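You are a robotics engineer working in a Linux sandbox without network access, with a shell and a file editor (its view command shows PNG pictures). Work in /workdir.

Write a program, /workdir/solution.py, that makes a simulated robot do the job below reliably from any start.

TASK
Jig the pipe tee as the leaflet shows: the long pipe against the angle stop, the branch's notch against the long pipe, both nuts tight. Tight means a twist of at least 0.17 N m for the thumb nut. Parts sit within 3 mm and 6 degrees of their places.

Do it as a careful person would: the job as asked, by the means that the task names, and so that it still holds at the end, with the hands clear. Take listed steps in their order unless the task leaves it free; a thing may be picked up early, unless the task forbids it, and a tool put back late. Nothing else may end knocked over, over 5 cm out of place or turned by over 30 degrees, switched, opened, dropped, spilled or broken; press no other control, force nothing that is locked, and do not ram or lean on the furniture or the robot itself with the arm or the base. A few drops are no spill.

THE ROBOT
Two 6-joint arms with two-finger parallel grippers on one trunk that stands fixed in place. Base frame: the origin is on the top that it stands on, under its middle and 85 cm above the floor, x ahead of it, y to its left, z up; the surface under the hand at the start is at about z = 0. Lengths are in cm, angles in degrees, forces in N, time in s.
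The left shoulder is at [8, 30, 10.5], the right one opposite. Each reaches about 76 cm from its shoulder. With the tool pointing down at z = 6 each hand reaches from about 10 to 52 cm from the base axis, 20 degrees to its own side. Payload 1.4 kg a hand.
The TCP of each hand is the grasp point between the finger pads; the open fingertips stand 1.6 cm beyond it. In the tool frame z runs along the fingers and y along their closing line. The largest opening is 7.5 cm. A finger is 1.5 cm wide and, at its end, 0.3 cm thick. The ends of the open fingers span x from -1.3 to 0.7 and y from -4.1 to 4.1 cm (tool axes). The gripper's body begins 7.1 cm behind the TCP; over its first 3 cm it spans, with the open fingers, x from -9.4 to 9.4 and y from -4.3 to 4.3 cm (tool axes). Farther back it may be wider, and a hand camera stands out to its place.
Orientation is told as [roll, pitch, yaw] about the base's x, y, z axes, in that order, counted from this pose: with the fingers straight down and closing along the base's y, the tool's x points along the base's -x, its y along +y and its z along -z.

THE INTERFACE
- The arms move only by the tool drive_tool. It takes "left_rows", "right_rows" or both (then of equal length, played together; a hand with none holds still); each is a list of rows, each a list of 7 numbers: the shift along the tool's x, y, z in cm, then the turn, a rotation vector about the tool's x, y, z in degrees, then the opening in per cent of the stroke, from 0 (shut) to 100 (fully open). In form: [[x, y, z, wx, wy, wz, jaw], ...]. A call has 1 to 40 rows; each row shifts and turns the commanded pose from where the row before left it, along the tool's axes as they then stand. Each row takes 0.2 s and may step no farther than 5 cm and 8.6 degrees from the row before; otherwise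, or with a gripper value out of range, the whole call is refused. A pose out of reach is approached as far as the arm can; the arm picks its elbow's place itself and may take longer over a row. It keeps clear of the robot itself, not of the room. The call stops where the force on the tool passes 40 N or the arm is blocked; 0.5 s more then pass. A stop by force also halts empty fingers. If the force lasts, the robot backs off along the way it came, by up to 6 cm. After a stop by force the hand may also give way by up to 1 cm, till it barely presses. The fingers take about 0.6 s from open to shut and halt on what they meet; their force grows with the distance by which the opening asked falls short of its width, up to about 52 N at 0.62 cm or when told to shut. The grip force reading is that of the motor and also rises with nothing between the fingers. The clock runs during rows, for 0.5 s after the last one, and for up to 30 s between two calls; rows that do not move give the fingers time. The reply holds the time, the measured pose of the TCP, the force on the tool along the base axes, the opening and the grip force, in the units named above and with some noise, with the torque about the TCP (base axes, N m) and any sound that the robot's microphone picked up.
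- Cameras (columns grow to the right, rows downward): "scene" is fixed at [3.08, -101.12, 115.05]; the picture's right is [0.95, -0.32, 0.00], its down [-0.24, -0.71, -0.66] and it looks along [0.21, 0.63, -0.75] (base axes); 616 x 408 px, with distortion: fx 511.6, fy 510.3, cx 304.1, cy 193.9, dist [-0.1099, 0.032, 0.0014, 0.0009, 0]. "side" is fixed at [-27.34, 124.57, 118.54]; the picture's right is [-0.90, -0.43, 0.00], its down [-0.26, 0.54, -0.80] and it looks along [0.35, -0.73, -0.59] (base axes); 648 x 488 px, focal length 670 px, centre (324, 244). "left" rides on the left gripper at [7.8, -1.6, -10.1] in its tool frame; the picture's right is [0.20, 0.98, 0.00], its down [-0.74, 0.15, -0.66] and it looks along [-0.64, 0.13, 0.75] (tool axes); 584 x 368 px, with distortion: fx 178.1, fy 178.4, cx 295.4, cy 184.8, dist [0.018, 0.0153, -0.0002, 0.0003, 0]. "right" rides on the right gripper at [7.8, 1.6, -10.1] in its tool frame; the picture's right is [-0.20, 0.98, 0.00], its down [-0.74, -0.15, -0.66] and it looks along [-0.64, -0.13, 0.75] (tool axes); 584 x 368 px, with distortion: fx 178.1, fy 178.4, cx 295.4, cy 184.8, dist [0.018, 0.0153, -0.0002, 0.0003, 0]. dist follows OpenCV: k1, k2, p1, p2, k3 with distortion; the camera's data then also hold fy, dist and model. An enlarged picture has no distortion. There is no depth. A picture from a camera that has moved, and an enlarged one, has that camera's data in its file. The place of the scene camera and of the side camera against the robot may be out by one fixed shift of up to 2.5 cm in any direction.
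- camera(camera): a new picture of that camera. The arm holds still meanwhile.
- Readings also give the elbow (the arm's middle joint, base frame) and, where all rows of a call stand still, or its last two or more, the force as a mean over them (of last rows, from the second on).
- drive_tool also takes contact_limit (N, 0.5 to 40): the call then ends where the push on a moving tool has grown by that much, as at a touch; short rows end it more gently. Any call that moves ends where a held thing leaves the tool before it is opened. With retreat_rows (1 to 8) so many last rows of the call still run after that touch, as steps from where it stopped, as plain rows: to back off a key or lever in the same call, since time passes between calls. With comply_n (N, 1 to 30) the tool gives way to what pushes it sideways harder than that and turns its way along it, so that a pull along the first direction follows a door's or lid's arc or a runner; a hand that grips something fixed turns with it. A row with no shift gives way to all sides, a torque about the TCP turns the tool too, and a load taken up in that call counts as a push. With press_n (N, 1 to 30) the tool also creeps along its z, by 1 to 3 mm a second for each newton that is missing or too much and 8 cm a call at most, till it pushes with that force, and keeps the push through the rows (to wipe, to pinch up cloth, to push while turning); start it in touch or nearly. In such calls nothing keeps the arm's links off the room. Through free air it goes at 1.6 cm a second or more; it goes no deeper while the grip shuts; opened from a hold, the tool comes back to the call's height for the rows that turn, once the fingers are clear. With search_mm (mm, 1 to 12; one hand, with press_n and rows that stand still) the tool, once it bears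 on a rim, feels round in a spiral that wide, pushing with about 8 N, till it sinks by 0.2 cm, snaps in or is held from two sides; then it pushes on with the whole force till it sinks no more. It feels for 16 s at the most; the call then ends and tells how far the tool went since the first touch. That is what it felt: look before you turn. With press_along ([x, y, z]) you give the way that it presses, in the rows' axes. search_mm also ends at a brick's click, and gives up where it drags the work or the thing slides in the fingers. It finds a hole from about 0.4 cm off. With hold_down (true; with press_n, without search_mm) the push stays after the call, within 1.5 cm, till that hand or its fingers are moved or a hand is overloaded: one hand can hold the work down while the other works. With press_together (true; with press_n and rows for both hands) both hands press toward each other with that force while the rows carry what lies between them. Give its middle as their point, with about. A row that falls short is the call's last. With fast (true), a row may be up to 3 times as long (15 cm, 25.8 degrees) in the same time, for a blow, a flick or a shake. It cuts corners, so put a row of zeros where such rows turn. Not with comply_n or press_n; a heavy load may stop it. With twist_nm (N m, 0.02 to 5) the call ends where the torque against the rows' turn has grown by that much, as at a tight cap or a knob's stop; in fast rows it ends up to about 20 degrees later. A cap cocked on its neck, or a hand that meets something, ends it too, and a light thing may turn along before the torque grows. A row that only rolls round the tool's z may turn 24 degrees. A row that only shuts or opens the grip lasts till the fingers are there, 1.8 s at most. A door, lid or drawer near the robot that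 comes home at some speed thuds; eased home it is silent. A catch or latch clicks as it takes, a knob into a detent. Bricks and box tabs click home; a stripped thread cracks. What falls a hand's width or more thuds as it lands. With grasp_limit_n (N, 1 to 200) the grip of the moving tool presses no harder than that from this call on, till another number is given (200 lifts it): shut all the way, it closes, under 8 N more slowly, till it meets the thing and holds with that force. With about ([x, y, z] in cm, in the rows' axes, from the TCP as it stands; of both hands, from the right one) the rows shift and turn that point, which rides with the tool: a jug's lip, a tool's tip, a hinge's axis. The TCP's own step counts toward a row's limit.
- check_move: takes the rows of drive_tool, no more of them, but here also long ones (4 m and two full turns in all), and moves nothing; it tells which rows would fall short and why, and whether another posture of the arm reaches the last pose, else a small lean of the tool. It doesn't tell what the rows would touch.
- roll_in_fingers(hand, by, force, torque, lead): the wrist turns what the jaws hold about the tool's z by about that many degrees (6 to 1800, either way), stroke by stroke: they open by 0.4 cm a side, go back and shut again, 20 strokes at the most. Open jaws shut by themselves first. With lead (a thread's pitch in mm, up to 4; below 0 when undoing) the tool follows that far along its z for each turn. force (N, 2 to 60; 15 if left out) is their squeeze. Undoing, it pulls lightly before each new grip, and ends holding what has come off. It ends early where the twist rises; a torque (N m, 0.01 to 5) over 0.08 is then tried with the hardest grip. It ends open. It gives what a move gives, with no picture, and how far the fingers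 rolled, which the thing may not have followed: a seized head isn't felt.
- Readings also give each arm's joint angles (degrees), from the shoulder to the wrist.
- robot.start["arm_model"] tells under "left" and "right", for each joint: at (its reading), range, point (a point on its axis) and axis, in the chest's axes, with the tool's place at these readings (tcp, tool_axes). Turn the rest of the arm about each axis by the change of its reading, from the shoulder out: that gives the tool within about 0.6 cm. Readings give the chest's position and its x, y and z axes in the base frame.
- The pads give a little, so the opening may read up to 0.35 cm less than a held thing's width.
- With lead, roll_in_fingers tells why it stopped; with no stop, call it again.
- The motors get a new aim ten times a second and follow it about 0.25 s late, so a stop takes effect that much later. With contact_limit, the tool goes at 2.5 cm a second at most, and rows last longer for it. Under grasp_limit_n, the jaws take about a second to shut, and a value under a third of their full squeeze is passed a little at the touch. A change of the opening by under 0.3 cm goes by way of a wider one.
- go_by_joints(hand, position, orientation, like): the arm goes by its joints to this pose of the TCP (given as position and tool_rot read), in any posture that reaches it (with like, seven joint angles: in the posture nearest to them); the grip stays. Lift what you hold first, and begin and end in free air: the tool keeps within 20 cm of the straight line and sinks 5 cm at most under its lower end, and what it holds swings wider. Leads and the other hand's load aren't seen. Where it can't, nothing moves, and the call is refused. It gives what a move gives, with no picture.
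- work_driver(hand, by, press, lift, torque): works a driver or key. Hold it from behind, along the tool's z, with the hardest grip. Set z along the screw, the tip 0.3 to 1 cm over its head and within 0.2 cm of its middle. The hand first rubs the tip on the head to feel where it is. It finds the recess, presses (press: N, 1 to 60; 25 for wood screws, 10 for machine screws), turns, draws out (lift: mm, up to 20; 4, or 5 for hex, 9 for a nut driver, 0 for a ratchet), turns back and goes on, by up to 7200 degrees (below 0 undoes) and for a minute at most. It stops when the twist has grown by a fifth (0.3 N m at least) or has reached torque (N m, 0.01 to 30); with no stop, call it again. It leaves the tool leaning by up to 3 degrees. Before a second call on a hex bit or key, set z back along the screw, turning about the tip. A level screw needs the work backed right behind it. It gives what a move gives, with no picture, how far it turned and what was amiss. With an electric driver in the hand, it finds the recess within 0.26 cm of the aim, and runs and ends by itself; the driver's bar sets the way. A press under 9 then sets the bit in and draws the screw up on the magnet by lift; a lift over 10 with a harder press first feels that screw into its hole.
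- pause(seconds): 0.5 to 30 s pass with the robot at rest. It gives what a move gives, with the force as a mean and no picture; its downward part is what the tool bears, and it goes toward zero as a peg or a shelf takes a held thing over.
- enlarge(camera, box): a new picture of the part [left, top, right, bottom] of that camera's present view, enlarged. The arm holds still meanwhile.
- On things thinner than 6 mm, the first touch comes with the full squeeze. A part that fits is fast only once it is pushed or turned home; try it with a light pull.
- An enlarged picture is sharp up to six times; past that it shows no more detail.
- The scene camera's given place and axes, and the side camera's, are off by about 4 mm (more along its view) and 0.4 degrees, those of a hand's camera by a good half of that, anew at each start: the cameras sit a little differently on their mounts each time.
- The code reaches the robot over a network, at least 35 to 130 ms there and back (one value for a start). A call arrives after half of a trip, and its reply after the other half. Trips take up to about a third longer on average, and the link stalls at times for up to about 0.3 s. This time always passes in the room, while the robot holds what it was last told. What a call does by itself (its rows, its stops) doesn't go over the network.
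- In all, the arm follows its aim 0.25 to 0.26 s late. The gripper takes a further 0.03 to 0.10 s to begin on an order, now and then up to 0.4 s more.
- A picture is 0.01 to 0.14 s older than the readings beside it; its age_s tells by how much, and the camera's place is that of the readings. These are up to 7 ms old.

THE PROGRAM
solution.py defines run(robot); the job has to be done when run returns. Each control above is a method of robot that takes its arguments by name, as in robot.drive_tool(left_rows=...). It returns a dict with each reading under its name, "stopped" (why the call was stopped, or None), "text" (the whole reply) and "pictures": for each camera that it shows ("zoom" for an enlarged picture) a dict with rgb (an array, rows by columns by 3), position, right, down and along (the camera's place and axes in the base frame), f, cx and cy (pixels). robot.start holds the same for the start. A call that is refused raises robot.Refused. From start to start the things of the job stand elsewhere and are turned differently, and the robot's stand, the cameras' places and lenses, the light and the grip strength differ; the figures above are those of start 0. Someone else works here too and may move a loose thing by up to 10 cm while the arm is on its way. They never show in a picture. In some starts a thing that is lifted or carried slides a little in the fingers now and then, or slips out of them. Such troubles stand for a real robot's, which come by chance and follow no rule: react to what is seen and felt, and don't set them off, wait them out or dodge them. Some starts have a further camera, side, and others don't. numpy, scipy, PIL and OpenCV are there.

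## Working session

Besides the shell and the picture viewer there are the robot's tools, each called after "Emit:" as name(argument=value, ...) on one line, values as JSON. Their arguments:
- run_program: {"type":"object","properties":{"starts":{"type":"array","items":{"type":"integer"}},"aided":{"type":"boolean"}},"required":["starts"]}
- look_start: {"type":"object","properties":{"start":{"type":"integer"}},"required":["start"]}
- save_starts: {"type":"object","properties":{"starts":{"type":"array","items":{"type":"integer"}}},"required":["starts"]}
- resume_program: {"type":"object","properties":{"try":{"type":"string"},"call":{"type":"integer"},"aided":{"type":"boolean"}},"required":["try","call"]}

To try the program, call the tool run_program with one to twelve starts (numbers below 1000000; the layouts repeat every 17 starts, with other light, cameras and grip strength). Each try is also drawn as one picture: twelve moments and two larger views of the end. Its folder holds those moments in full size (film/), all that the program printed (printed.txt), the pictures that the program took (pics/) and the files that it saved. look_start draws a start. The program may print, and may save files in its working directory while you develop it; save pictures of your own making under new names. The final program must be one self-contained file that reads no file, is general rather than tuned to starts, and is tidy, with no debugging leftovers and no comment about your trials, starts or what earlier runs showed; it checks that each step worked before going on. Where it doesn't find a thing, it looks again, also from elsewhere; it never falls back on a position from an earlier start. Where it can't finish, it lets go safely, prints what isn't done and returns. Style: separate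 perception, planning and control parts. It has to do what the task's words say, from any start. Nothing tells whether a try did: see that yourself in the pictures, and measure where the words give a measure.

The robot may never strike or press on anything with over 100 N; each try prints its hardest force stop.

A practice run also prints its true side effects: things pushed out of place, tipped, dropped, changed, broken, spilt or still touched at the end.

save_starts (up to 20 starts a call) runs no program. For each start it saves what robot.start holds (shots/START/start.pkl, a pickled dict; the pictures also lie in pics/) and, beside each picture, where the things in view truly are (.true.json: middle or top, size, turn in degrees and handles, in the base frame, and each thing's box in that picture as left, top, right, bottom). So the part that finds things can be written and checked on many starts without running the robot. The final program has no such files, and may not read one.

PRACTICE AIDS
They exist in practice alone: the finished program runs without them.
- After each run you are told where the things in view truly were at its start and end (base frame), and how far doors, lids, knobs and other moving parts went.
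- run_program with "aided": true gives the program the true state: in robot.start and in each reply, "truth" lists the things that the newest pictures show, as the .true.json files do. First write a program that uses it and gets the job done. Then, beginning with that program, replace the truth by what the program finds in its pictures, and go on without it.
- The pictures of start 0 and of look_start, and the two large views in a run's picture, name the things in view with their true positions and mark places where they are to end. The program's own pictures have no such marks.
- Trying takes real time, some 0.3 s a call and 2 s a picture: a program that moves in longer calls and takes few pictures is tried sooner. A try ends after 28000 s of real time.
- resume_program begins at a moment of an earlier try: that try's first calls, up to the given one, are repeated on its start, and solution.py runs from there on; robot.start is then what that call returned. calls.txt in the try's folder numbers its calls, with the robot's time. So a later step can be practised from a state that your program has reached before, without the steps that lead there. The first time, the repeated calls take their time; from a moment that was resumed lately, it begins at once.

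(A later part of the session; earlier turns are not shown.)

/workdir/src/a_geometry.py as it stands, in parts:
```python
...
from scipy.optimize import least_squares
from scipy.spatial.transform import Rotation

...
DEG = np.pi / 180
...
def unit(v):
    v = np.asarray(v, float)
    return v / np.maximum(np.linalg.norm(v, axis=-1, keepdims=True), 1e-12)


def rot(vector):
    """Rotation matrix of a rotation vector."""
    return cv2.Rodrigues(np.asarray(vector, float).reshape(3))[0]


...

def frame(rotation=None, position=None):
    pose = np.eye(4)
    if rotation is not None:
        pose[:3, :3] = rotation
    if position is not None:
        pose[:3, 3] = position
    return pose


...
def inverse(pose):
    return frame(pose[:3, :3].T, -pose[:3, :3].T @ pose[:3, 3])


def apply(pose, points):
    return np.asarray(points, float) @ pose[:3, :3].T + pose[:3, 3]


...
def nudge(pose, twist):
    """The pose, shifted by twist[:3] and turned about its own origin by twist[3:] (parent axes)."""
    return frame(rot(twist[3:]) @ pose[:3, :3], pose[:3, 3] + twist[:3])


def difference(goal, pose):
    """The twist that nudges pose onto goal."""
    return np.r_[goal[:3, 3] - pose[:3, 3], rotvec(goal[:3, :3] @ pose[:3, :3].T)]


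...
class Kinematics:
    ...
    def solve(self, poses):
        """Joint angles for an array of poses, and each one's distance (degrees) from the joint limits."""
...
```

View /workdir/dev/a.png

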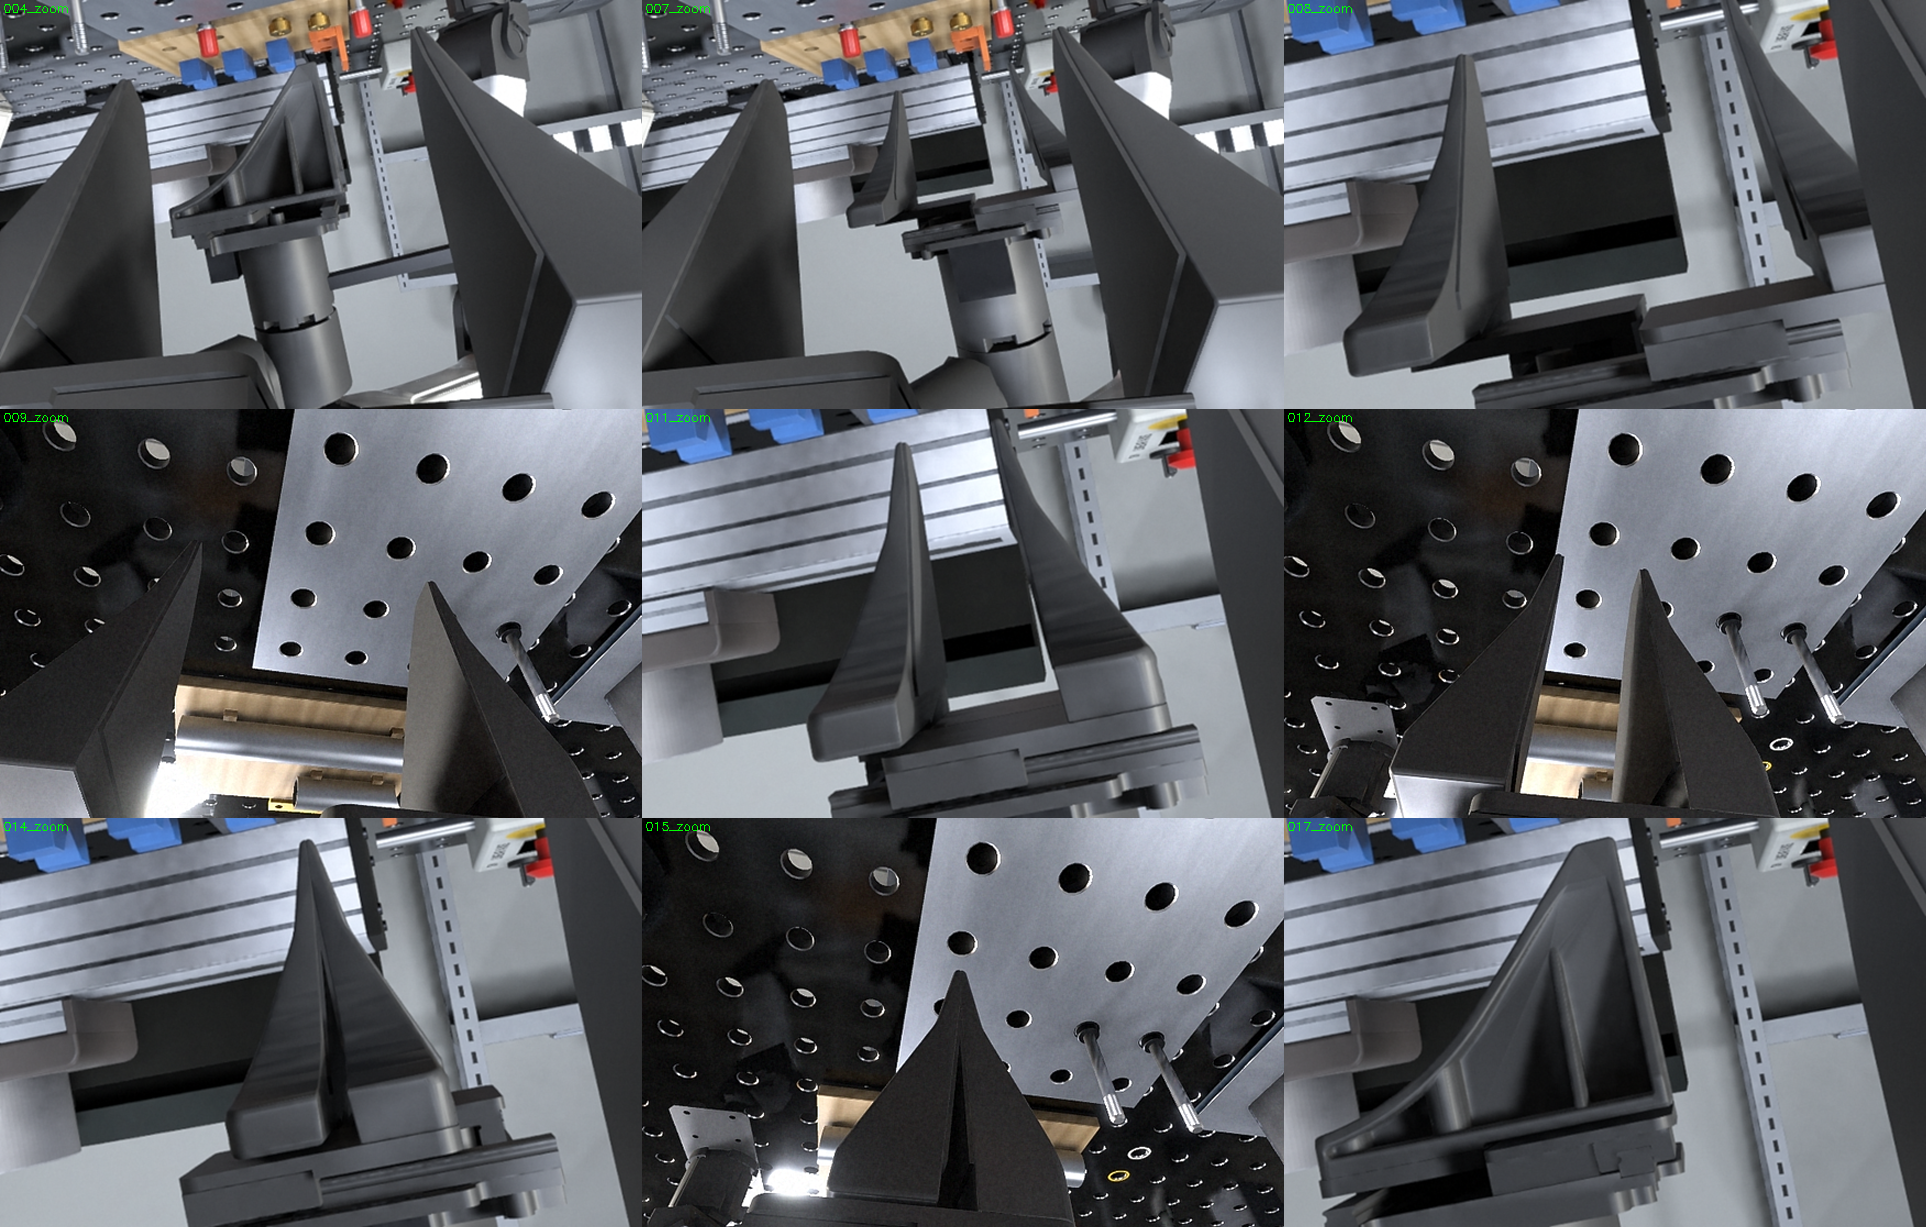

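View /workdir/dev/b.png

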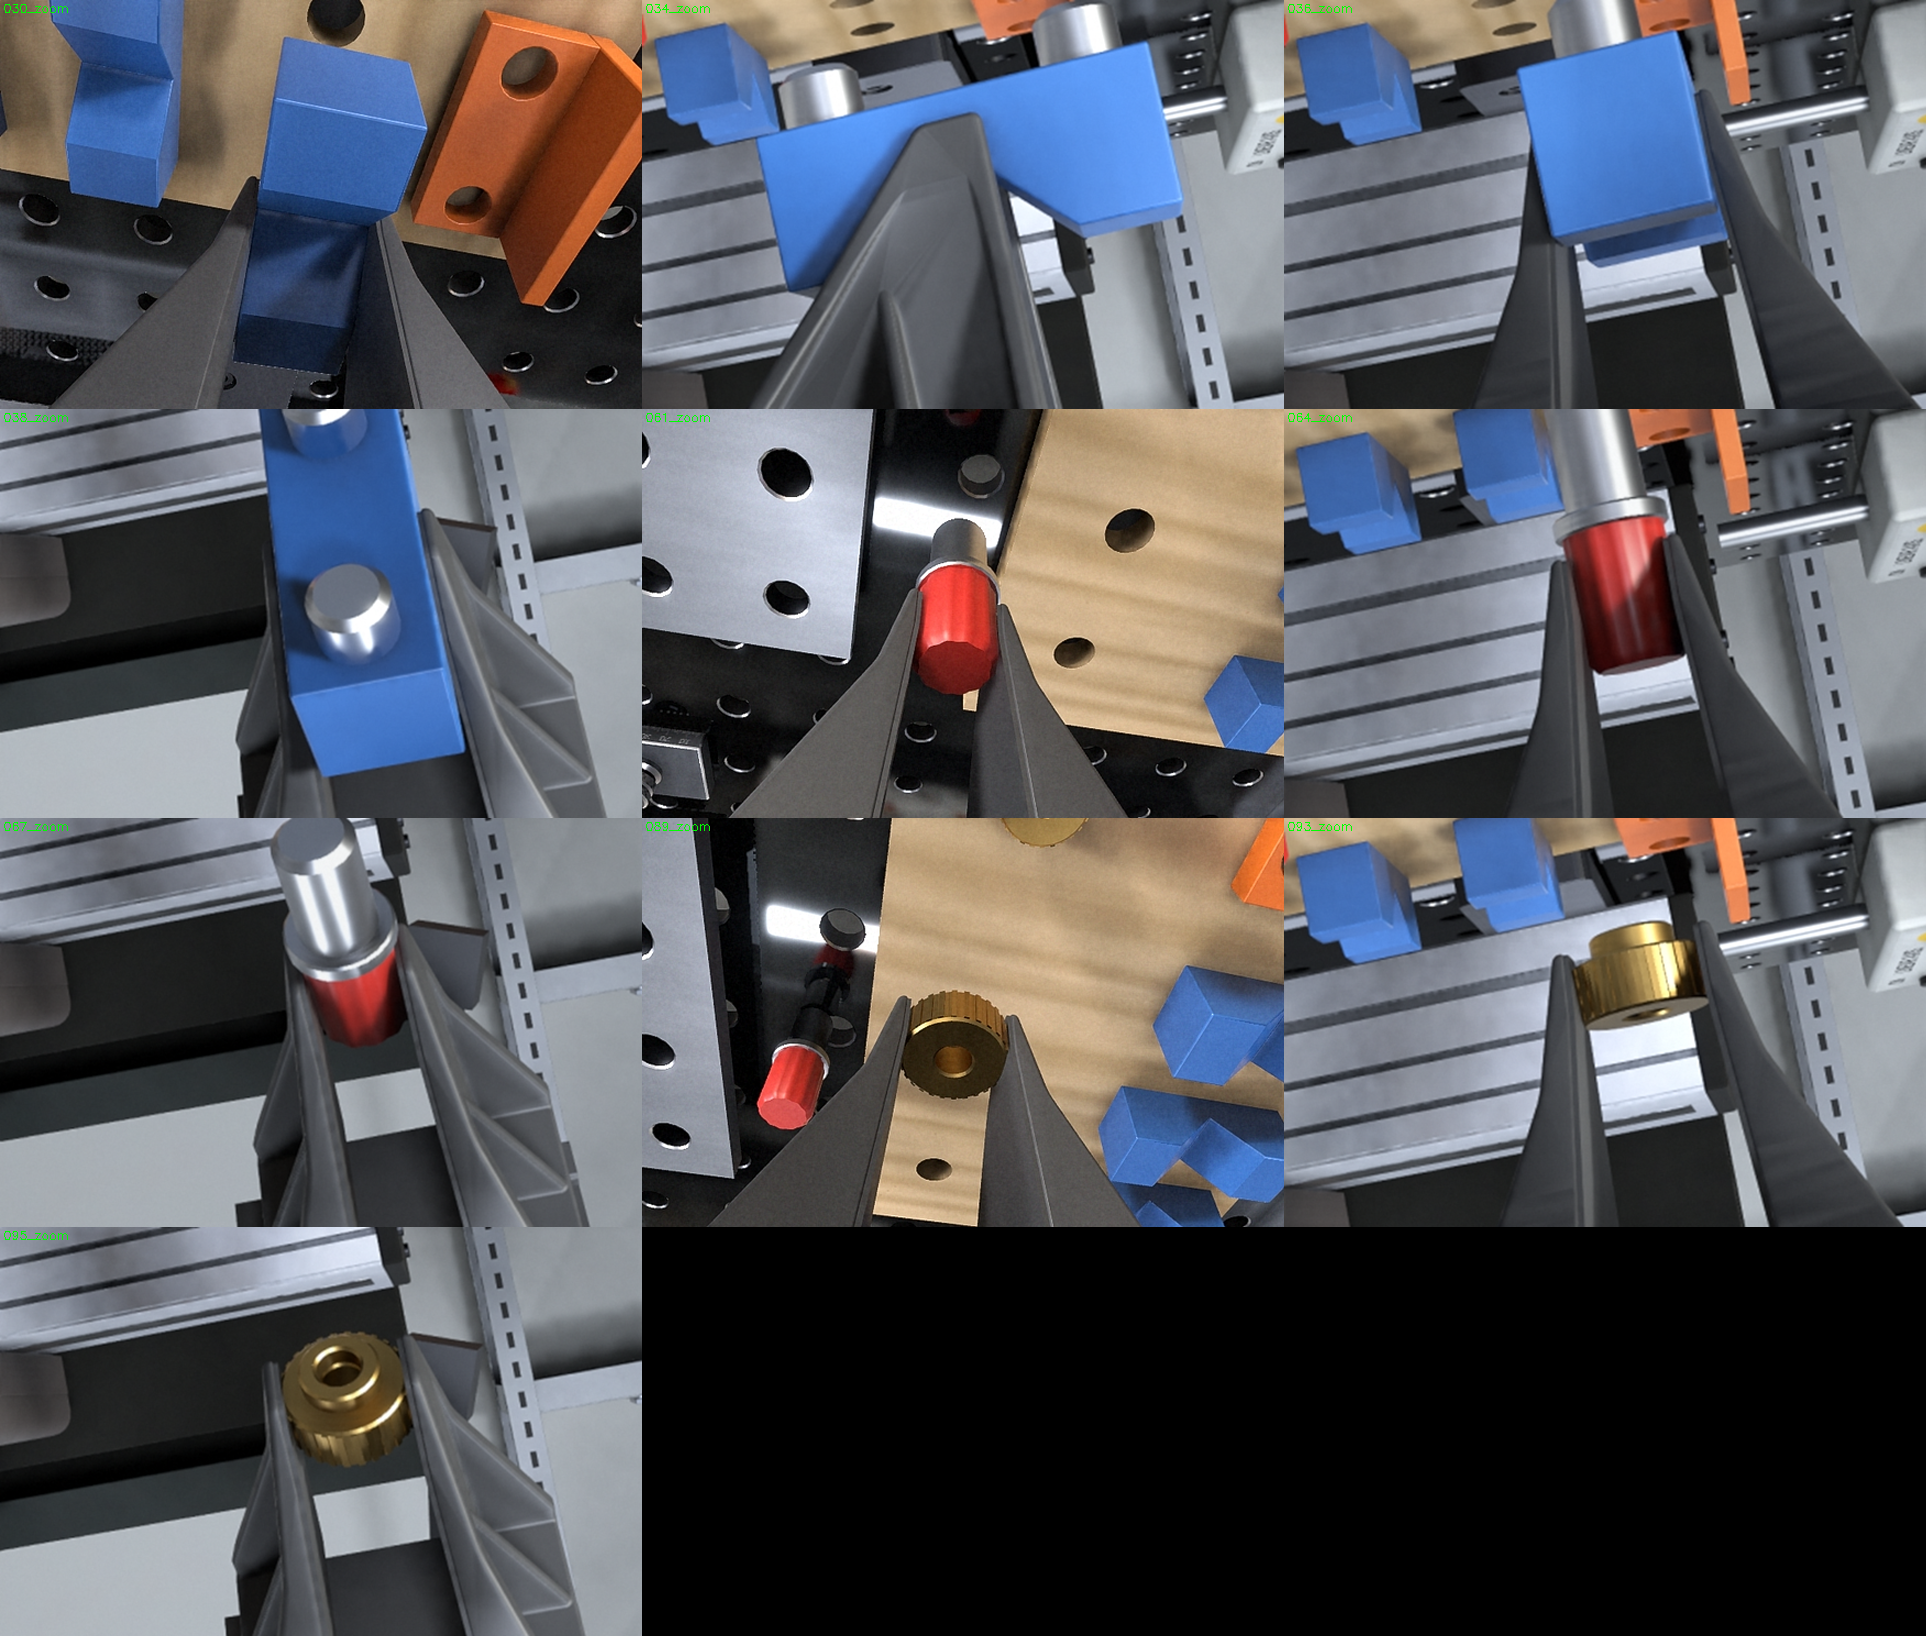

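```bash
cd /workdir; sed -i 's/^from scipy.spatial.transform import Rotation/from scipy.spatial import ConvexHull\nfrom scipy.spatial.transform import Rotation/' src/a_geometry.py
cat > src/b_shapes.py <<'E'


# ============================================================================
# Models of the parts and of the gripper
# ============================================================================

class Solid:
    """A convex body, kept as its corners and its face planes."""

    def __init__(self, corners, planes=None):
        self.corners = np.asarray(corners, float)
        if planes is None:
            planes = np.unique(ConvexHull(self.corners).equations.round(5), axis=0)
        self.planes = planes
        self.middle = (self.corners.min(0) + self.corners.max(0)) / 2
        self.radius = np.linalg.norm(self.corners - self.middle, axis=1).max()

    def at(self, pose):
        normals = self.planes[:, :3] @ pose[:3, :3].T
        return Solid(apply(pose, self.corners), np.c_[normals, self.planes[:, 3] - normals @ pose[:3, 3]])

    def distance(self, points):
        """A lower bound on each point's distance; negative inside."""
        return (points @ self.planes[:, :3].T + self.planes[:, 3]).max(-1)

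    def blocks(self, eye, points, margin=-0.03):
        """Whether the body, grown by margin, cuts the line from the eye to each point."""
        start = self.planes[:, :3] @ eye + self.planes[:, 3] - margin
        slope = (points - eye) @ self.planes[:, :3].T
        crossing = -start / np.where(np.abs(slope) < 1e-9, 1e-9, slope)
        enter = np.where(slope <= -1e-9, crossing, 0).max(1)
        leave = np.where(slope > -1e-9, crossing, 1).min(1)
        return np.maximum(enter, 0) < np.minimum(leave, 1)


def box(xs, ys, zs):
    return Solid(list(itertools.product(xs, ys, zs)))


def ring(radius, z, x=0.0, y=0.0, count=20):
    angles = (np.arange(count) + 0.5) * 2 * np.pi / count
    return np.c_[x + radius * np.cos(angles), y + radius * np.sin(angles), np.full(count, float(z))]


def drum(radius, z0, z1, x=0.0, y=0.0):
    return Solid(np.r_[ring(radius, z0, x, y), ring(radius, z1, x, y)])


class Shape:
    """What a thing looks like: convex solids, sharp edges, and round rods whose outline depends on the view."""

    def __init__(self, spacing=0.2):
        self.spacing = spacing
        self.solids, self.painted, self.rods = [], [], []
        self.points, self.tangents, self.outward = np.zeros((3, 0, 3))

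    def add_solid(self, solid, painted=True):
        self.solids.append(solid)
        if painted:
            self.painted.append(solid)

    def add_samples(self, points, tangents, outward=0.0):
        self.points = np.r_[self.points, points]
        self.tangents = np.r_[self.tangents, unit(np.broadcast_to(tangents, points.shape))]
        self.outward = np.r_[self.outward, np.broadcast_to(outward, points.shape)]

    def add_edge(self, a, b, outward=0.0, spacing=None):
        a, b = np.array(a, float), np.array(b, float)
        count = max(1, round(np.linalg.norm(b - a) / (spacing or self.spacing)))
        self.add_samples(a + np.outer((np.arange(count) + 0.5) / count, b - a), b - a, outward)

    def add_circle(self, radius, z, x=0.0, y=0.0, dark_inside=False):
        points = ring(radius, z, x, y, max(16, round(2 * np.pi * radius / self.spacing)))
        radial = unit(points - [x, y, z])
        self.add_samples(points, np.cross(Z, radial), -radial if dark_inside else 0.0)

    def add_prism(self, outline, pieces, half, axis):
        """An outline of (u, z) corners, drawn out to both sides along axis; pieces lists its convex parts."""
        across = Y if axis[0] else X
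        corners = np.array([u * across + z * Z for u, z in outline])
        for a, b in zip(corners, np.roll(corners, -1, 0)):
            self.add_edge(a - half * axis, a + half * axis)
            for side in (-half, half):
                self.add_edge(a + side * axis, b + side * axis)
        for piece in pieces:
            ends = np.array([u * across + z * Z for u, z in piece])
            self.add_solid(Solid(np.r_[ends - half * axis, ends + half * axis]))

    def add_rod(self, radius, z0, z1, x=0.0, y=0.0, painted=True):
        self.add_solid(drum(radius, z0, z1, x, y), painted)
        self.rods.append((np.array([x, y, z0]), np.array([x, y, z1]), radius))

    def samples(self, eye):
        """Edge points, tangents and outward directions, with the rods' outlines as seen from the eye."""
        points, tangents = [self.points], [self.tangents]
        for a, b, radius in self.rods:
            axis = unit(b - a)
            toward = (eye - a) - ((eye - a) @ axis) * axis
            ratio = radius / max(np.linalg.norm(toward), 1e-6)
            count = max(1, round(np.linalg.norm(b - a) / self.spacing))
            line = a + np.outer((np.arange(count) + 0.5) / count, b - a)
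            for side in (-1, 1) if ratio < 1 else ():
                offset = ratio * unit(toward) + side * np.sqrt(1 - ratio ** 2) * np.cross(axis, unit(toward))
                points.append(line + radius * offset)
                tangents.append(np.tile(axis, (count, 1)))
        points = np.concatenate(points)
        outward = np.zeros_like(points)
        outward[:len(self.outward)] = self.outward
        return points, np.concatenate(tangents), outward
E
cat > src/d_vision.py <<'E'


# ============================================================================
# Perception
# ============================================================================

def ramp(values, low, high):
    return np.clip((values - low) / (high - low), 0, 1)


class View:
    """A picture without distortion, with its camera's pose and the bodies that may hide things in it."""

    def __init__(self, picture, pose=None, hiders=()):
        self.focal = np.array([picture["f"], picture.get("fy", picture["f"])], float)
        self.centre = np.array([picture["cx"], picture["cy"]], float) - 0.5
        self.pose = self.told_pose(picture) if pose is None else pose
        self.hiders = list(hiders)
        rgb = np.ascontiguousarray(picture["rgb"], np.uint8)
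        if np.any(picture.get("dist", 0)):
            matrix = np.array([[self.focal[0], 0, self.centre[0]], [0, self.focal[1], self.centre[1]], [0, 0, 1]])
            maps = cv2.initUndistortRectifyMap(matrix, np.array(picture["dist"], float), None, matrix,
                                               rgb.shape[1::-1], cv2.CV_32FC1)
            rgb = cv2.remap(rgb, *maps, cv2.INTER_CUBIC, borderMode=cv2.BORDER_REPLICATE)
        self.rgb = rgb.astype(np.float32) / 255
        self.size = np.array(rgb.shape[1::-1])
        self.smooth = cv2.GaussianBlur(self.rgb, (0, 0), 0.7)
        self.maps = {}

    @staticmethod
    def told_pose(picture):
        axes = np.c_[picture["right"], picture["down"], picture["along"]]
        return frame(Rotation.from_matrix(axes).as_matrix(), picture["position"])

    @property
    def eye(self):
        return self.pose[:3, 3]

    def project(self, points):
        local = apply(inverse(self.pose), points)
        depth = local[..., 2]
        return local[..., :2] / np.maximum(depth, 0.05)[..., None] * self.focal + self.centre, depth

    def rays(self, pixels):
        flat = (np.asarray(pixels, float) - self.centre) / self.focal
        return np.concatenate([flat, np.ones_like(flat[..., :1])], -1) @ self.pose[:3, :3].T

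    def on_level(self, pixels, z):
        rays = self.rays(pixels)
        return self.eye + rays * ((z - self.eye[2]) / np.minimum(rays[..., 2:], -1e-3))

    def in_sight(self, points, border=3, hiders=()):
        pixels, depth = self.project(points)
        seen = (depth > 2) & np.all((pixels > border) & (pixels < self.size - 1 - border), -1)
        for solid in [*self.hiders, *hiders]:
            if seen.any():
                seen[seen] = ~solid.blocks(self.eye, points[seen], 0.08)
        return seen

    @staticmethod
    def read(image, pixels):
        pixels = np.asarray(pixels, np.float32)
        flat = pixels.reshape(-1, pixels.shape[-2], 2)
        values = cv2.remap(image, flat[..., 0], flat[..., 1], cv2.INTER_LINEAR, borderMode=cv2.BORDER_REPLICATE)
        return values.reshape(pixels.shape[:-1] + image.shape[2:])

    def colour(self, name):
        """How much each pixel looks like the named colour, from 0 to 1."""
        if name not in self.maps:
            self.maps[name] = colour_map(self.smooth, name)
        return self.maps[name]


COLOURS = {  # hue (degrees) and its tolerance, least saturation, least brightness
    "blue": (216, 24, 0.42, 0.10),
    "orange": (18, 12, 0.58, 0.16),
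    "red": (358, 14, 0.48, 0.16),
    "yellow": (49, 13, 0.52, 0.22),
    "brass": (42, 16, 0.50, 0.10),
    "wood": (35, 18, 0.20, 0.20),
}


def colour_map(rgb, name):
    hue, saturation, value = cv2.split(cv2.cvtColor(rgb, cv2.COLOR_RGB2HSV))
    if name == "bright":
        return np.log(value + 0.06)
    if name == "steel":
        return (1 - colour_map(rgb, "wood")) * ramp(value, 0.08, 0.2)
    middle, tolerance, least_saturation, least_value = COLOURS[name]
    off = np.abs((hue - middle + 180) % 360 - 180)
    return (ramp(off, tolerance + 3, tolerance - 3) * ramp(saturation, least_saturation - 0.08, least_saturation + 0.08)
            * ramp(value, least_value * 0.6, least_value * 1.4)).astype(np.float32)


class Fit:
    """The outcome of an edge fit: the pose, its information matrix, and the share of edges that were found."""

    def __init__(self, pose, information, support, count):
        self.pose, self.information, self.support, self.count = pose, information, support, count


def edge_evidence(view, shape, pose, colour, reach, pivot, hiders=()):
    """For each visible edge point: how a twist about the pivot moves it across the edge (pixels),
    where there are edges in the picture within reach (cm), and how likely each is."""
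    eye = apply(inverse(pose), view.eye)
    points, tangents, outward = shape.samples(eye)
    keep = view.in_sight(apply(pose, points), hiders=hiders)
    for solid in shape.solids:
        keep[keep] = ~solid.blocks(eye, points[keep])
    keep &= np.linalg.norm(np.cross(tangents, unit(points - eye)), axis=1) > 0.15
    points, tangents, outward = points[keep], tangents[keep], outward[keep]
    if len(points) < 4:
        return None
    across = unit(np.cross(tangents, points - eye))
    outside = np.sign(np.sum(outward * across, 1))
    if shape.painted:
        covered = [np.any([solid.blocks(eye, eye + 3 * (points + side * 0.09 * across - eye), 0.0)
                           for solid in shape.painted], 0) for side in (-1, 1)]
        outside = covered[0].astype(float) - covered[1]

    world = apply(pose, points)
    pixels, depth = view.project(world)
    along = unit(view.project(apply(pose, points + 0.01 * tangents))[0] - pixels)
    normal = np.c_[-along[:, 1], along[:, 0]]
    normal *= np.sign(np.sum((view.project(apply(pose, points + 0.01 * across))[0] - pixels) * normal, 1))[:, None]
    scale = view.focal[0] / depth
    pull = np.c_[normal * view.focal, -np.sum(normal * (pixels - view.centre), 1)] / depth[:, None]
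    pull = pull @ view.pose[:3, :3].T
    jacobian = np.c_[pull, np.cross(world - pivot, pull)]

    half = int(np.clip(np.ceil(reach * np.percentile(scale, 80)), 3, 45)) + 2
    steps = np.arange(-half, half + 1)
    spread = np.clip(0.05 * scale, 0.7, 2.0)[:, None] * along
    lines = pixels[:, None] + steps[:, None] * normal[:, None]
    lines = np.stack([lines - spread[:, None], lines, lines + spread[:, None]])
    profile = view.read(view.smooth, lines).mean(0)
    slope = np.linalg.norm(np.gradient(profile, axis=1), axis=2)
    contrast = slope / (np.linalg.norm(profile, axis=2) * 0.025 + 0.012)
    likely = contrast ** 2 / (contrast ** 2 + 1.5)
    if colour:
        tint = np.pad(view.read(view.colour(colour), lines).mean(0), ((0, 0), (2, 2)), "edge")
        drop = (tint[:, :-4] - tint[:, 4:]) * outside[:, None]
        likely *= np.where(outside[:, None] != 0, 0.12 + 0.88 * ramp(drop, 0.0, 0.5), 0.6)
    before, here, after = slope[:, :-2], slope[:, 1:-1], slope[:, 2:]
    peak = (here > before) & (here >= after) & np.all((lines[1] > 0) & (lines[1] < view.size - 1), -1)[:, 1:-1]
    offsets = steps[1:-1] + 0.5 * (before - after) / np.minimum(before - 2 * here + after, -1e-9) * peak
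    likely = likely[:, 1:-1] * peak * (np.abs(steps[1:-1]) <= np.maximum(reach * scale, 3)[:, None] + 1)
    best = np.argsort(-likely, 1)[:, :5]
    expected = np.where(outside != 0, 1.0, 0.6) if colour else np.ones(len(points))
    return jacobian, np.take_along_axis(offsets, best, 1), np.take_along_axis(likely, best, 1), scale, expected


def prior_information(sigmas, axes=None):
    """Information matrix of a twist, from standard deviations in cm and degrees along the given axes."""
    axes = np.kron(np.eye(2), np.eye(3) if axes is None else axes[:3, :3])
    return axes @ np.diag((np.array(sigmas, float) * [1, 1, 1, DEG, DEG, DEG]) ** -2.0) @ axes.T


def fit_shape(views, shape, pose, colour, prior, reaches=(0.8, 0.3, 0.12), pivot=None, hiders=(), mean=None):
    """Fit a shape's pose to the edges in the views. The prior holds for a twist about the pivot from the mean pose."""
    mean = pose if mean is None else mean
    handle = frame(None, pose[:3, 3] if pivot is None else pivot)
    grip = inverse(pose) @ handle
    result = Fit(pose, np.zeros((6, 6)), 0.0, 0)
    for reach in reaches:
        handle = pose @ grip
        found = [edge_evidence(view, shape, pose, colour, reach, handle[:3, 3], hiders) for view in views]
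        found = [item for item in found if item]
        if not found:
            return result
        jacobian, offsets, likely, scale, expected = (np.concatenate(column) for column in zip(*found))
        strayed = difference(handle, mean @ grip)
        noise = np.hypot(0.6, 0.02 * scale)
        twist = np.zeros(6)
        for width in np.geomspace(reach * 0.6, reach * 0.2, 8):
            sigma = np.maximum(width * scale, noise * 1.2)
            miss = offsets - (jacobian @ twist)[:, None]
            share = likely * np.exp(-0.5 * (miss / sigma[:, None]) ** 2)
            share /= share.sum(1, keepdims=True) + 0.15
            weight = share.sum(1) / np.maximum(sigma * 0.6, noise) ** 2 / 4
            aim = np.sum(share * offsets, 1) / np.maximum(share.sum(1), 1e-9)
            information = jacobian.T @ (jacobian * weight[:, None])
            twist = np.linalg.solve(information + prior, jacobian.T @ (weight * aim) - prior @ strayed)
        pose = nudge(handle, twist) @ inverse(grip)
        miss = (offsets - (jacobian @ twist)[:, None]) / (noise * 1.6)[:, None]
        support = np.max(likely * np.exp(-0.5 * miss ** 2), 1).sum() / expected.sum()
        result = Fit(pose, information, support, len(scale))
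    return result
E
cat > dev/lib.py <<'E'
import sys,glob,pickle,json,time
sys.path[:0]=['/workdir/dev']
_src=''.join(open(f).read() for f in sorted(glob.glob('/workdir/src/[a-z]_*.py')))
open('/workdir/dev/_all.py','w').write(_src)
from _all import *
np.set_printoptions(precision=2,suppress=True,linewidth=170)
def draw(view,items,sc=1.5,solids=(),img=None):
    im=cv2.resize((view.rgb[...,::-1]*255).astype(np.uint8),None,fx=sc,fy=sc,interpolation=cv2.INTER_CUBIC) if img is None else img
    for it in items:
        shape,pose=it[:2];col=it[2] if len(it)>2 else (0,255,0)
        eye=apply(inverse(pose),view.eye);p=shape.samples(eye)[0];k=view.in_sight(apply(pose,p))
        for s in shape.solids: k[k]=~s.blocks(eye,p[k])
        for u in view.project(apply(pose,p[k]))[0]: cv2.circle(im,tuple(np.round(((u+.5)*sc-.5)*16).astype(int)),14,col,-1,cv2.LINE_AA,4)
    for s in solids:
        u,d=view.project(s.corners)
        if d.min()>.5: cv2.polylines(im,[cv2.convexHull(np.round(((u+.5)*sc-.5)*16).astype(np.int32))],True,(255,0,255),1,cv2.LINE_AA,4)
    return im
def mont(ims,cols,out='/workdir/dev/a.png'):
    H=max(i.shape[0] for i in ims);W=max(i.shape[1] for i in ims);t=[]
    for i in ims: c=np.zeros((H,W,3),np.uint8);c[:i.shape[0],:i.shape[1]]=i;t.append(c)
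    while len(t)%cols:t.append(t[0]*0)
    cv2.imwrite(out,np.vstack([np.hstack(t[i:i+cols]) for i in range(0,len(t),cols)]))
def loadpic(path):
    d=json.load(open(path[:-4]+'.json'));d['rgb']=cv2.imread(path)[...,::-1].copy();return d
E
cat > dev/dims.py <<'E'
from lib import *
def vee(w=2.2,d=1.5,H=3.0,L=3.7,B=1.4):
    s=Shape();s.add_prism([(-L,0),(L,0),(L,H),(w,H),(0,H-d),(-w,H),(-L,H)],[[(0,0),(k*L,0),(k*L,H),(k*w,H),(0,H-d)] for k in(-1,1)],B,Y);return s
def stop(a=1.6,b=1.8,t=.8,f=.8,r=.85,H=4.6,L=3.7):
    s=Shape();s.add_prism([(a,0),(a,f),(-b,f),(-b,H),(-b-t,H),(-b-t,0)],[[(a,0),(a,f),(-b-t,f),(-b-t,0)],[(-b,0),(-b,H),(-b-t,H),(-b-t,0)]],L,X)
    for x in(-2.5,2.5): s.add_circle(r,f,x)
    return s
def pin(r=.9,k=2.9,c=.3,R=1.1,rs=.78,H=5.6):
    s=Shape(.12);s.add_rod(r,k,H);s.add_circle(r,H);s.add_circle(r,k);s.add_rod(R,k-c,k,painted=False);s.add_circle(R,k);s.add_circle(R,k-c);s.add_rod(rs,.2,k-c,painted=False);s.add_circle(rs,.2);return s
def nut(R=1.23,r=.45,k=.45,c=.7,H=1.6):
    s=Shape(.12);s.add_rod(R,k,H);s.add_circle(R-.04,H);s.add_circle(R,k);s.add_circle(r,H);s.add_rod(c,0,k);s.add_circle(c,0);return s
def clamp(r=.5,t=1.2,L=3.7,B=1.1):
    s=Shape();s.add_prism([(-L,0),(L,0),(L,-t),(-L,-t)],[[(-L,0),(L,0),(L,-t),(-L,-t)]],B,Y)
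    for x in(-2.5,2.5): s.add_circle(r,0,x)
    return s
def search(view,shape,pose,col,sig=(2,2,2,4,4,4),spread=.8,n=14):
    rng=np.random.default_rng(0);fs=[]
    for i in range(n):
        P=nudge(pose,np.r_[rng.normal(0,spread,3)*(i>0),0,0,0]);fs.append(fit_shape([view],shape,P,col,prior_information(sig),(1.5,.8,.4,.15,.08),mean=pose))
    return max(fs,key=lambda f:f.support*min(f.count,60))
def dims(make,p0,items,col,free):
    vs=[View(loadpic(f)) for f,_ in items];fits=[search(v,make(**p0),P,col) for v,(_,P) in zip(vs,items)];p=dict(p0)
    def sc(p):
        s=make(**p);fs=[fit_shape([v],s,f.pose,col,prior_information((1,1,1,3,3,3)),(.15,.08)) for v,f in zip(vs,fits)];return sum(f.support for f in fs),fs
    for it,st in enumerate((.1,.05,.02)):
        for k in free:
            c=[(sc({**p,k:p[k]+d}),p[k]+d) for d in st*np.arange(-3,4)];(b,fits),p[k]=max(c,key=lambda x:x[0][0])
    print(make.__name__,{k:round(float(v),2) for k,v in p.items()},[(round(f.support,2),f.pose[:3,3].round(1).tolist()) for f in fits])
    return [draw(v,[(make(**p),f.pose)],1.1) for v,f in zip(vs,fits)]
A='runs/005_start14/pics/%03d_zoom.png';B='runs/006_start14/pics/%03d_zoom.png'
at=lambda p,y=0:frame(rot(Z*y*DEG),p)
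if __name__=='__main__':
  ims=[]
  ims+=dims(vee,dict(w=2.2,d=1.5,H=3.),[(A%3,at([35,41,2.1],90)),(A%14,at([35,41,2.1],90)),(A%10,at([29,41,2.1],90))],'blue','wdH')
  ims+=dims(stop,dict(a=1.6,b=1.8,t=.8,f=.8,r=.85),[(A%6,at([23.1,41,2.1],-90)),(A%10,at([23.1,41,2.1],-90)),(A%22,at([23.1,41,2.1],-90))],'orange','abtfr')
  ims+=dims(pin,dict(r=.9,k=2.9,c=.3,R=1.1,rs=.78),[(A%18,at([34.6,24.2,0])),(B%61,at([34.6,24.2,5.9])),(B%64,at([24,8,9.5]))],'red',['r','k','c','rs'])
  ims+=dims(nut,dict(R=1.23,r=.45,k=.45,c=.7),[(A%17,at([27.3,28.9,2.1])),(B%93,at([24,8,12.6]))],None,'rkc')
  ims+=dims(clamp,dict(r=.5,t=1.2),[(A%67,at([30.9,-35.2,2.1]))],'yellow','rt')
  mont(ims,3)
E
time python3 dev/dims.py
```

```text
vee {'w': 1.82, 'd': 1.87, 'H': 2.96} [(np.float64(0.68), [35.2, 40.7, 2.2]), (np.float64(0.87), [35.0, 41.1, 2.1]), (np.float64(0.52), [29.0, 40.1, 1.7])]
stop {'a': 1.63, 'b': 1.78, 't': 0.78, 'f': 1.16, 'r': 0.84} [(np.float64(0.74), [23.2, 40.7, 2.4]), (np.float64(0.74), [22.8, 40.5, 2.3]), (np.float64(0.73), [23.4, 40.7, 2.2])]Traceback (most recent call last):
  File "/workdir/dev/dims.py", line 36, in <module>
    ims+=dims(pin,dict(r=.9,k=2.9,c=.3,R=1.1,rs=.78),[(A%18,at([34.6,24.2,0])),(B%61,at([34.6,24.2,5.9])),(B%64,at([24,8,9.5]))],'red',['r','k','c','rs'])
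         ~~~~^^^^^^^^^^^^^^^^^^^^^^^^^^^^^^^^^^^^^^^^^^^^^^^^^^^^^^^^^^^^^^^^^^^^^^^^^^^^^^^^^^^^^^^^^^^^^^^^^^^^^^^^^^^^^^^^^^^^^^^^^^^^^^^^^^^^^^^^^^^^^
  File "/workdir/dev/dims.py", line 27, in dims
    c=[(sc({**p,k:p[k]+d}),p[k]+d) for d in st*np.arange(-3,4)];(b,fits),p[k]=max(c,key=lambda x:x[0][0])
        ~~^^^^^^^^^^^^^^^^
  File "/workdir/dev/dims.py", line 24, in sc
    s=make(**p);fs=[fit_shape([v],s,f.pose,col,prior_information((1,1,1,3,3,3)),(.15,.08)) for v,f in zip(vs,fits)];return sum(f.support for f in fs),fs
  File "/workdir/dev/dims.py", line 9, in pin
    s=Shape(.12);s.add_rod(r,k,H);s.add_circle(r,H);s.add_circle(r,k);s.add_rod(R,k-c,k,painted=False);s.add_circle(R,k);s.add_circle(R,k-c);s.add_rod(rs,.2,k-c,painted=False);s.add_circle(rs,.2);return s
                                                                      ~~~~~~~~~^^^^^^^^^^^^^^^^^^^^^^^
  File "/workdir/dev/_all.py", line 268, in add_rod
    self.add_solid(drum(radius, z0, z1, x, y), painted)
                   ~~~~^^^^^^^^^^^^^^^^^^^^^^
  File "/workdir/dev/_all.py", line 224, in drum
    return Solid(np.r_[ring(radius, z0, x, y), ring(radius, z1, x, y)])
  File "/workdir/dev/_all.py", line 191, in __init__
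    planes = np.unique(ConvexHull(self.corners).equations.round(5), axis=0)
                       ~~~~~~~~~~^^^^^^^^^^^^^^
  File "scipy/spatial/_qhull.pyx", line 2492, in scipy.spatial._qhull.ConvexHull.__init__
  File "scipy/spatial/_qhull.pyx", line 356, in scipy.spatial._qhull._Qhull.__init__
scipy.spatial._qhull.QhullError: QH6154 Qhull precision error: Initial simplex is flat (facet 1 is coplanar with the interior point)

While executing:  | qhull i Qt
Options selected for Qhull 2020.2.r 2020/08/31:
  run-id 1790864347  incidence  Qtriangulate  _pre-merge  _zero-centrum
  _max-width 2.2  Error-roundoff 4.1e-15  _one-merge 2.9e-14
  _near-inside 1.5e-13  Visible-distance 8.3e-15  U-max-coplanar 8.3e-15
  Width-outside 1.7e-14  _wide-facet 5e-14  _maxoutside 3.3e-14

The input to qhull appears to be less than 3 dimensional, or a
computation has overflowed.

Qhull could not construct a clearly convex simplex from points:
- p4(v4):  0.17   1.1     3
- p15(v3):  0.17  -1.1     3
- p0(v2):   1.1  0.17     3
- p10(v1):  -1.1 -0.17     3

The center point is coplanar with a facet, or a vertex is coplanar
with a neighboring facet.  The maximum round off error for
computing distances is 4.1e-15.  The center point, facets and distances
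to the center point are as follows:

center point  0.08604 4.163e-17        3

facet p15 p0 p10 distance=    0
facet p4 p0 p10 distance=    0
facet p4 p15 p10 distance=    0
facet p4 p15 p0 distance=    0

These points either have a maximum or minimum x-coordinate, or
they maximize the determinant for k coordinates.  Trial points
are first selected from points that maximize a coordinate.

The min and max coordinates for each dimension are:
  0:    -1.086     1.086  difference= 2.173
  1:    -1.086     1.086  difference= 2.173
  2:         3         3  difference=    0

If the input should be full dimensional, you have several options that
may determine an initial simplex:
  - use 'QJ'  to joggle the input and make it full dimensional
  - use 'QbB' to scale the points to the unit cube
  - use 'QR0' to randomly rotate the input for different maximum points
  - use 'Qs'  to search all points for the initial simplex
  - use 'En'  to specify a maximum roundoff error less than 4.1e-15.
  - trace execution with 'T3' to see the determinant for each point.

If the input is lower dimensional:
  - use 'QJ' to joggle the input and make it full dimensional
  - use 'Qbk:0Bk:0' to delete coordinate k from the input.  You should
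    pick the coordinate with the least range.  The hull will have the
    correct topology.
  - determine the flat containing the points, rotate the points
    into a coordinate plane, and delete the other coordinates.
  - add one or more points to make the input full dimensional.


real	0m6.158s
user	0m6.019s
sys	0m0.165s
```

View /workdir/dev/a.png

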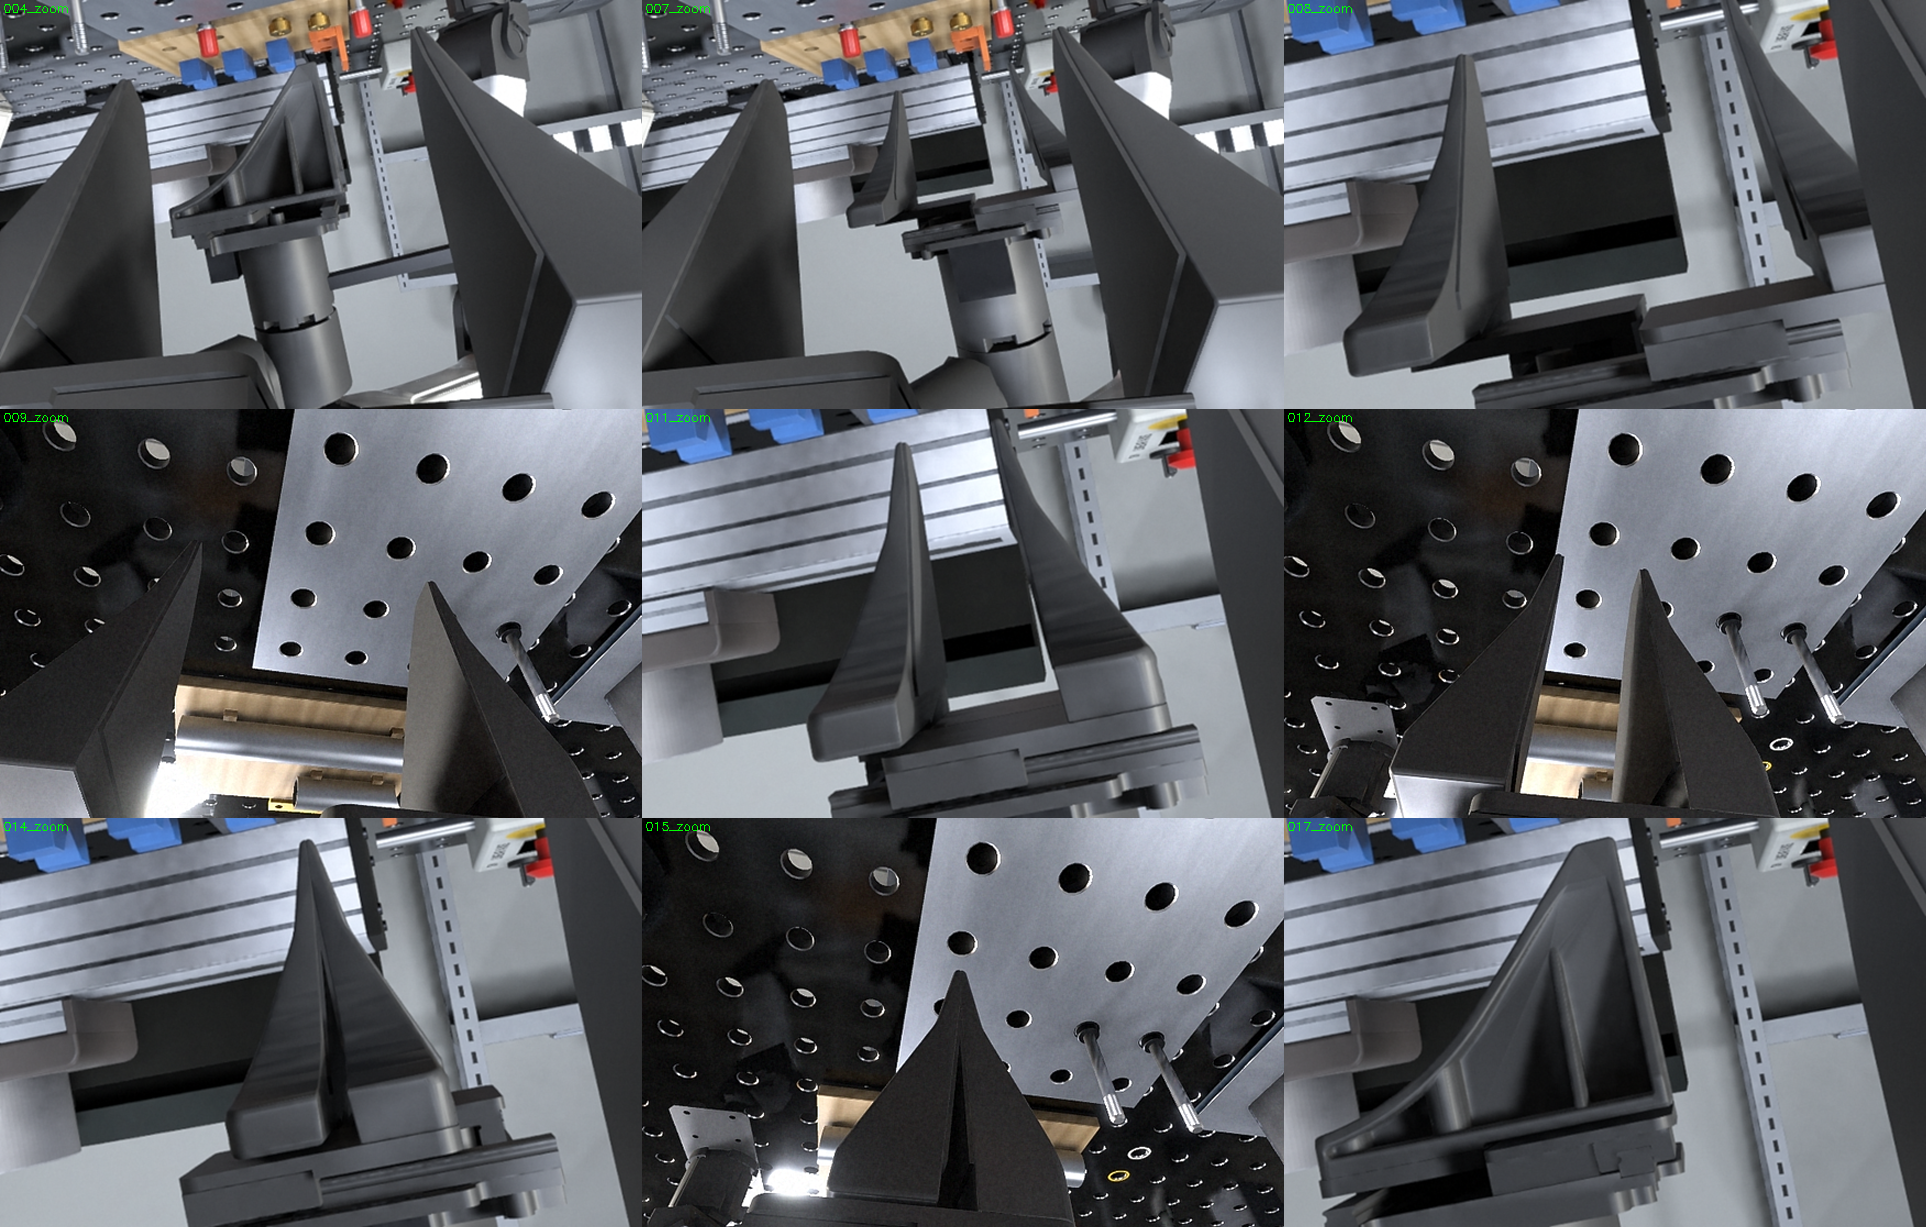

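```bash
cd /workdir; sed -i 's/^    s=Shape(.12);s.add_rod(r,k,H);s.add_circle(r,H)/    c=max(c,.05);s=Shape(.12);s.add_rod(r,k,H);s.add_circle(r,H)/; s/dict(w=2.2,d=1.5,H=3.)/dict(w=1.8,d=1.8,H=3.)/; s/t=.8,f=.8,r=.85),\[/t=.8,f=1.2,r=.85),[/' dev/dims.py; python3 dev/dims.py 2>&1 | tail -8 | sed 's/np.float64//g'
```

```text
vee {'w': 1.82, 'd': 1.86, 'H': 2.97} [((0.68), [35.2, 40.7, 2.2]), ((0.87), [35.0, 41.1, 2.1]), ((0.51), [29.0, 40.1, 1.7])]
stop {'a': 1.6, 'b': 1.8, 't': 0.78, 'f': 1.17, 'r': 0.8} [((0.73), [23.2, 40.7, 2.4]), ((0.73), [22.8, 40.5, 2.3]), ((0.72), [23.4, 40.7, 2.2])]
pin {'r': 0.97, 'k': 3.03, 'c': 0.32, 'R': 1.1, 'rs': 0.8} [((0.76), [34.7, 24.0, -0.2]), ((0.64), [34.9, 24.0, 5.7]), ((0.49), [23.7, 6.5, 8.6])]
nut {'R': 1.23, 'r': 0.5, 'k': 0.5, 'c': 0.66} [((0.82), [27.3, 28.7, 2.5]), ((0.79), [23.5, 18.7, 11.0])]
clamp {'r': 0.47, 't': 0.89} [((0.79), [30.4, -35.6, 2.2])]
```

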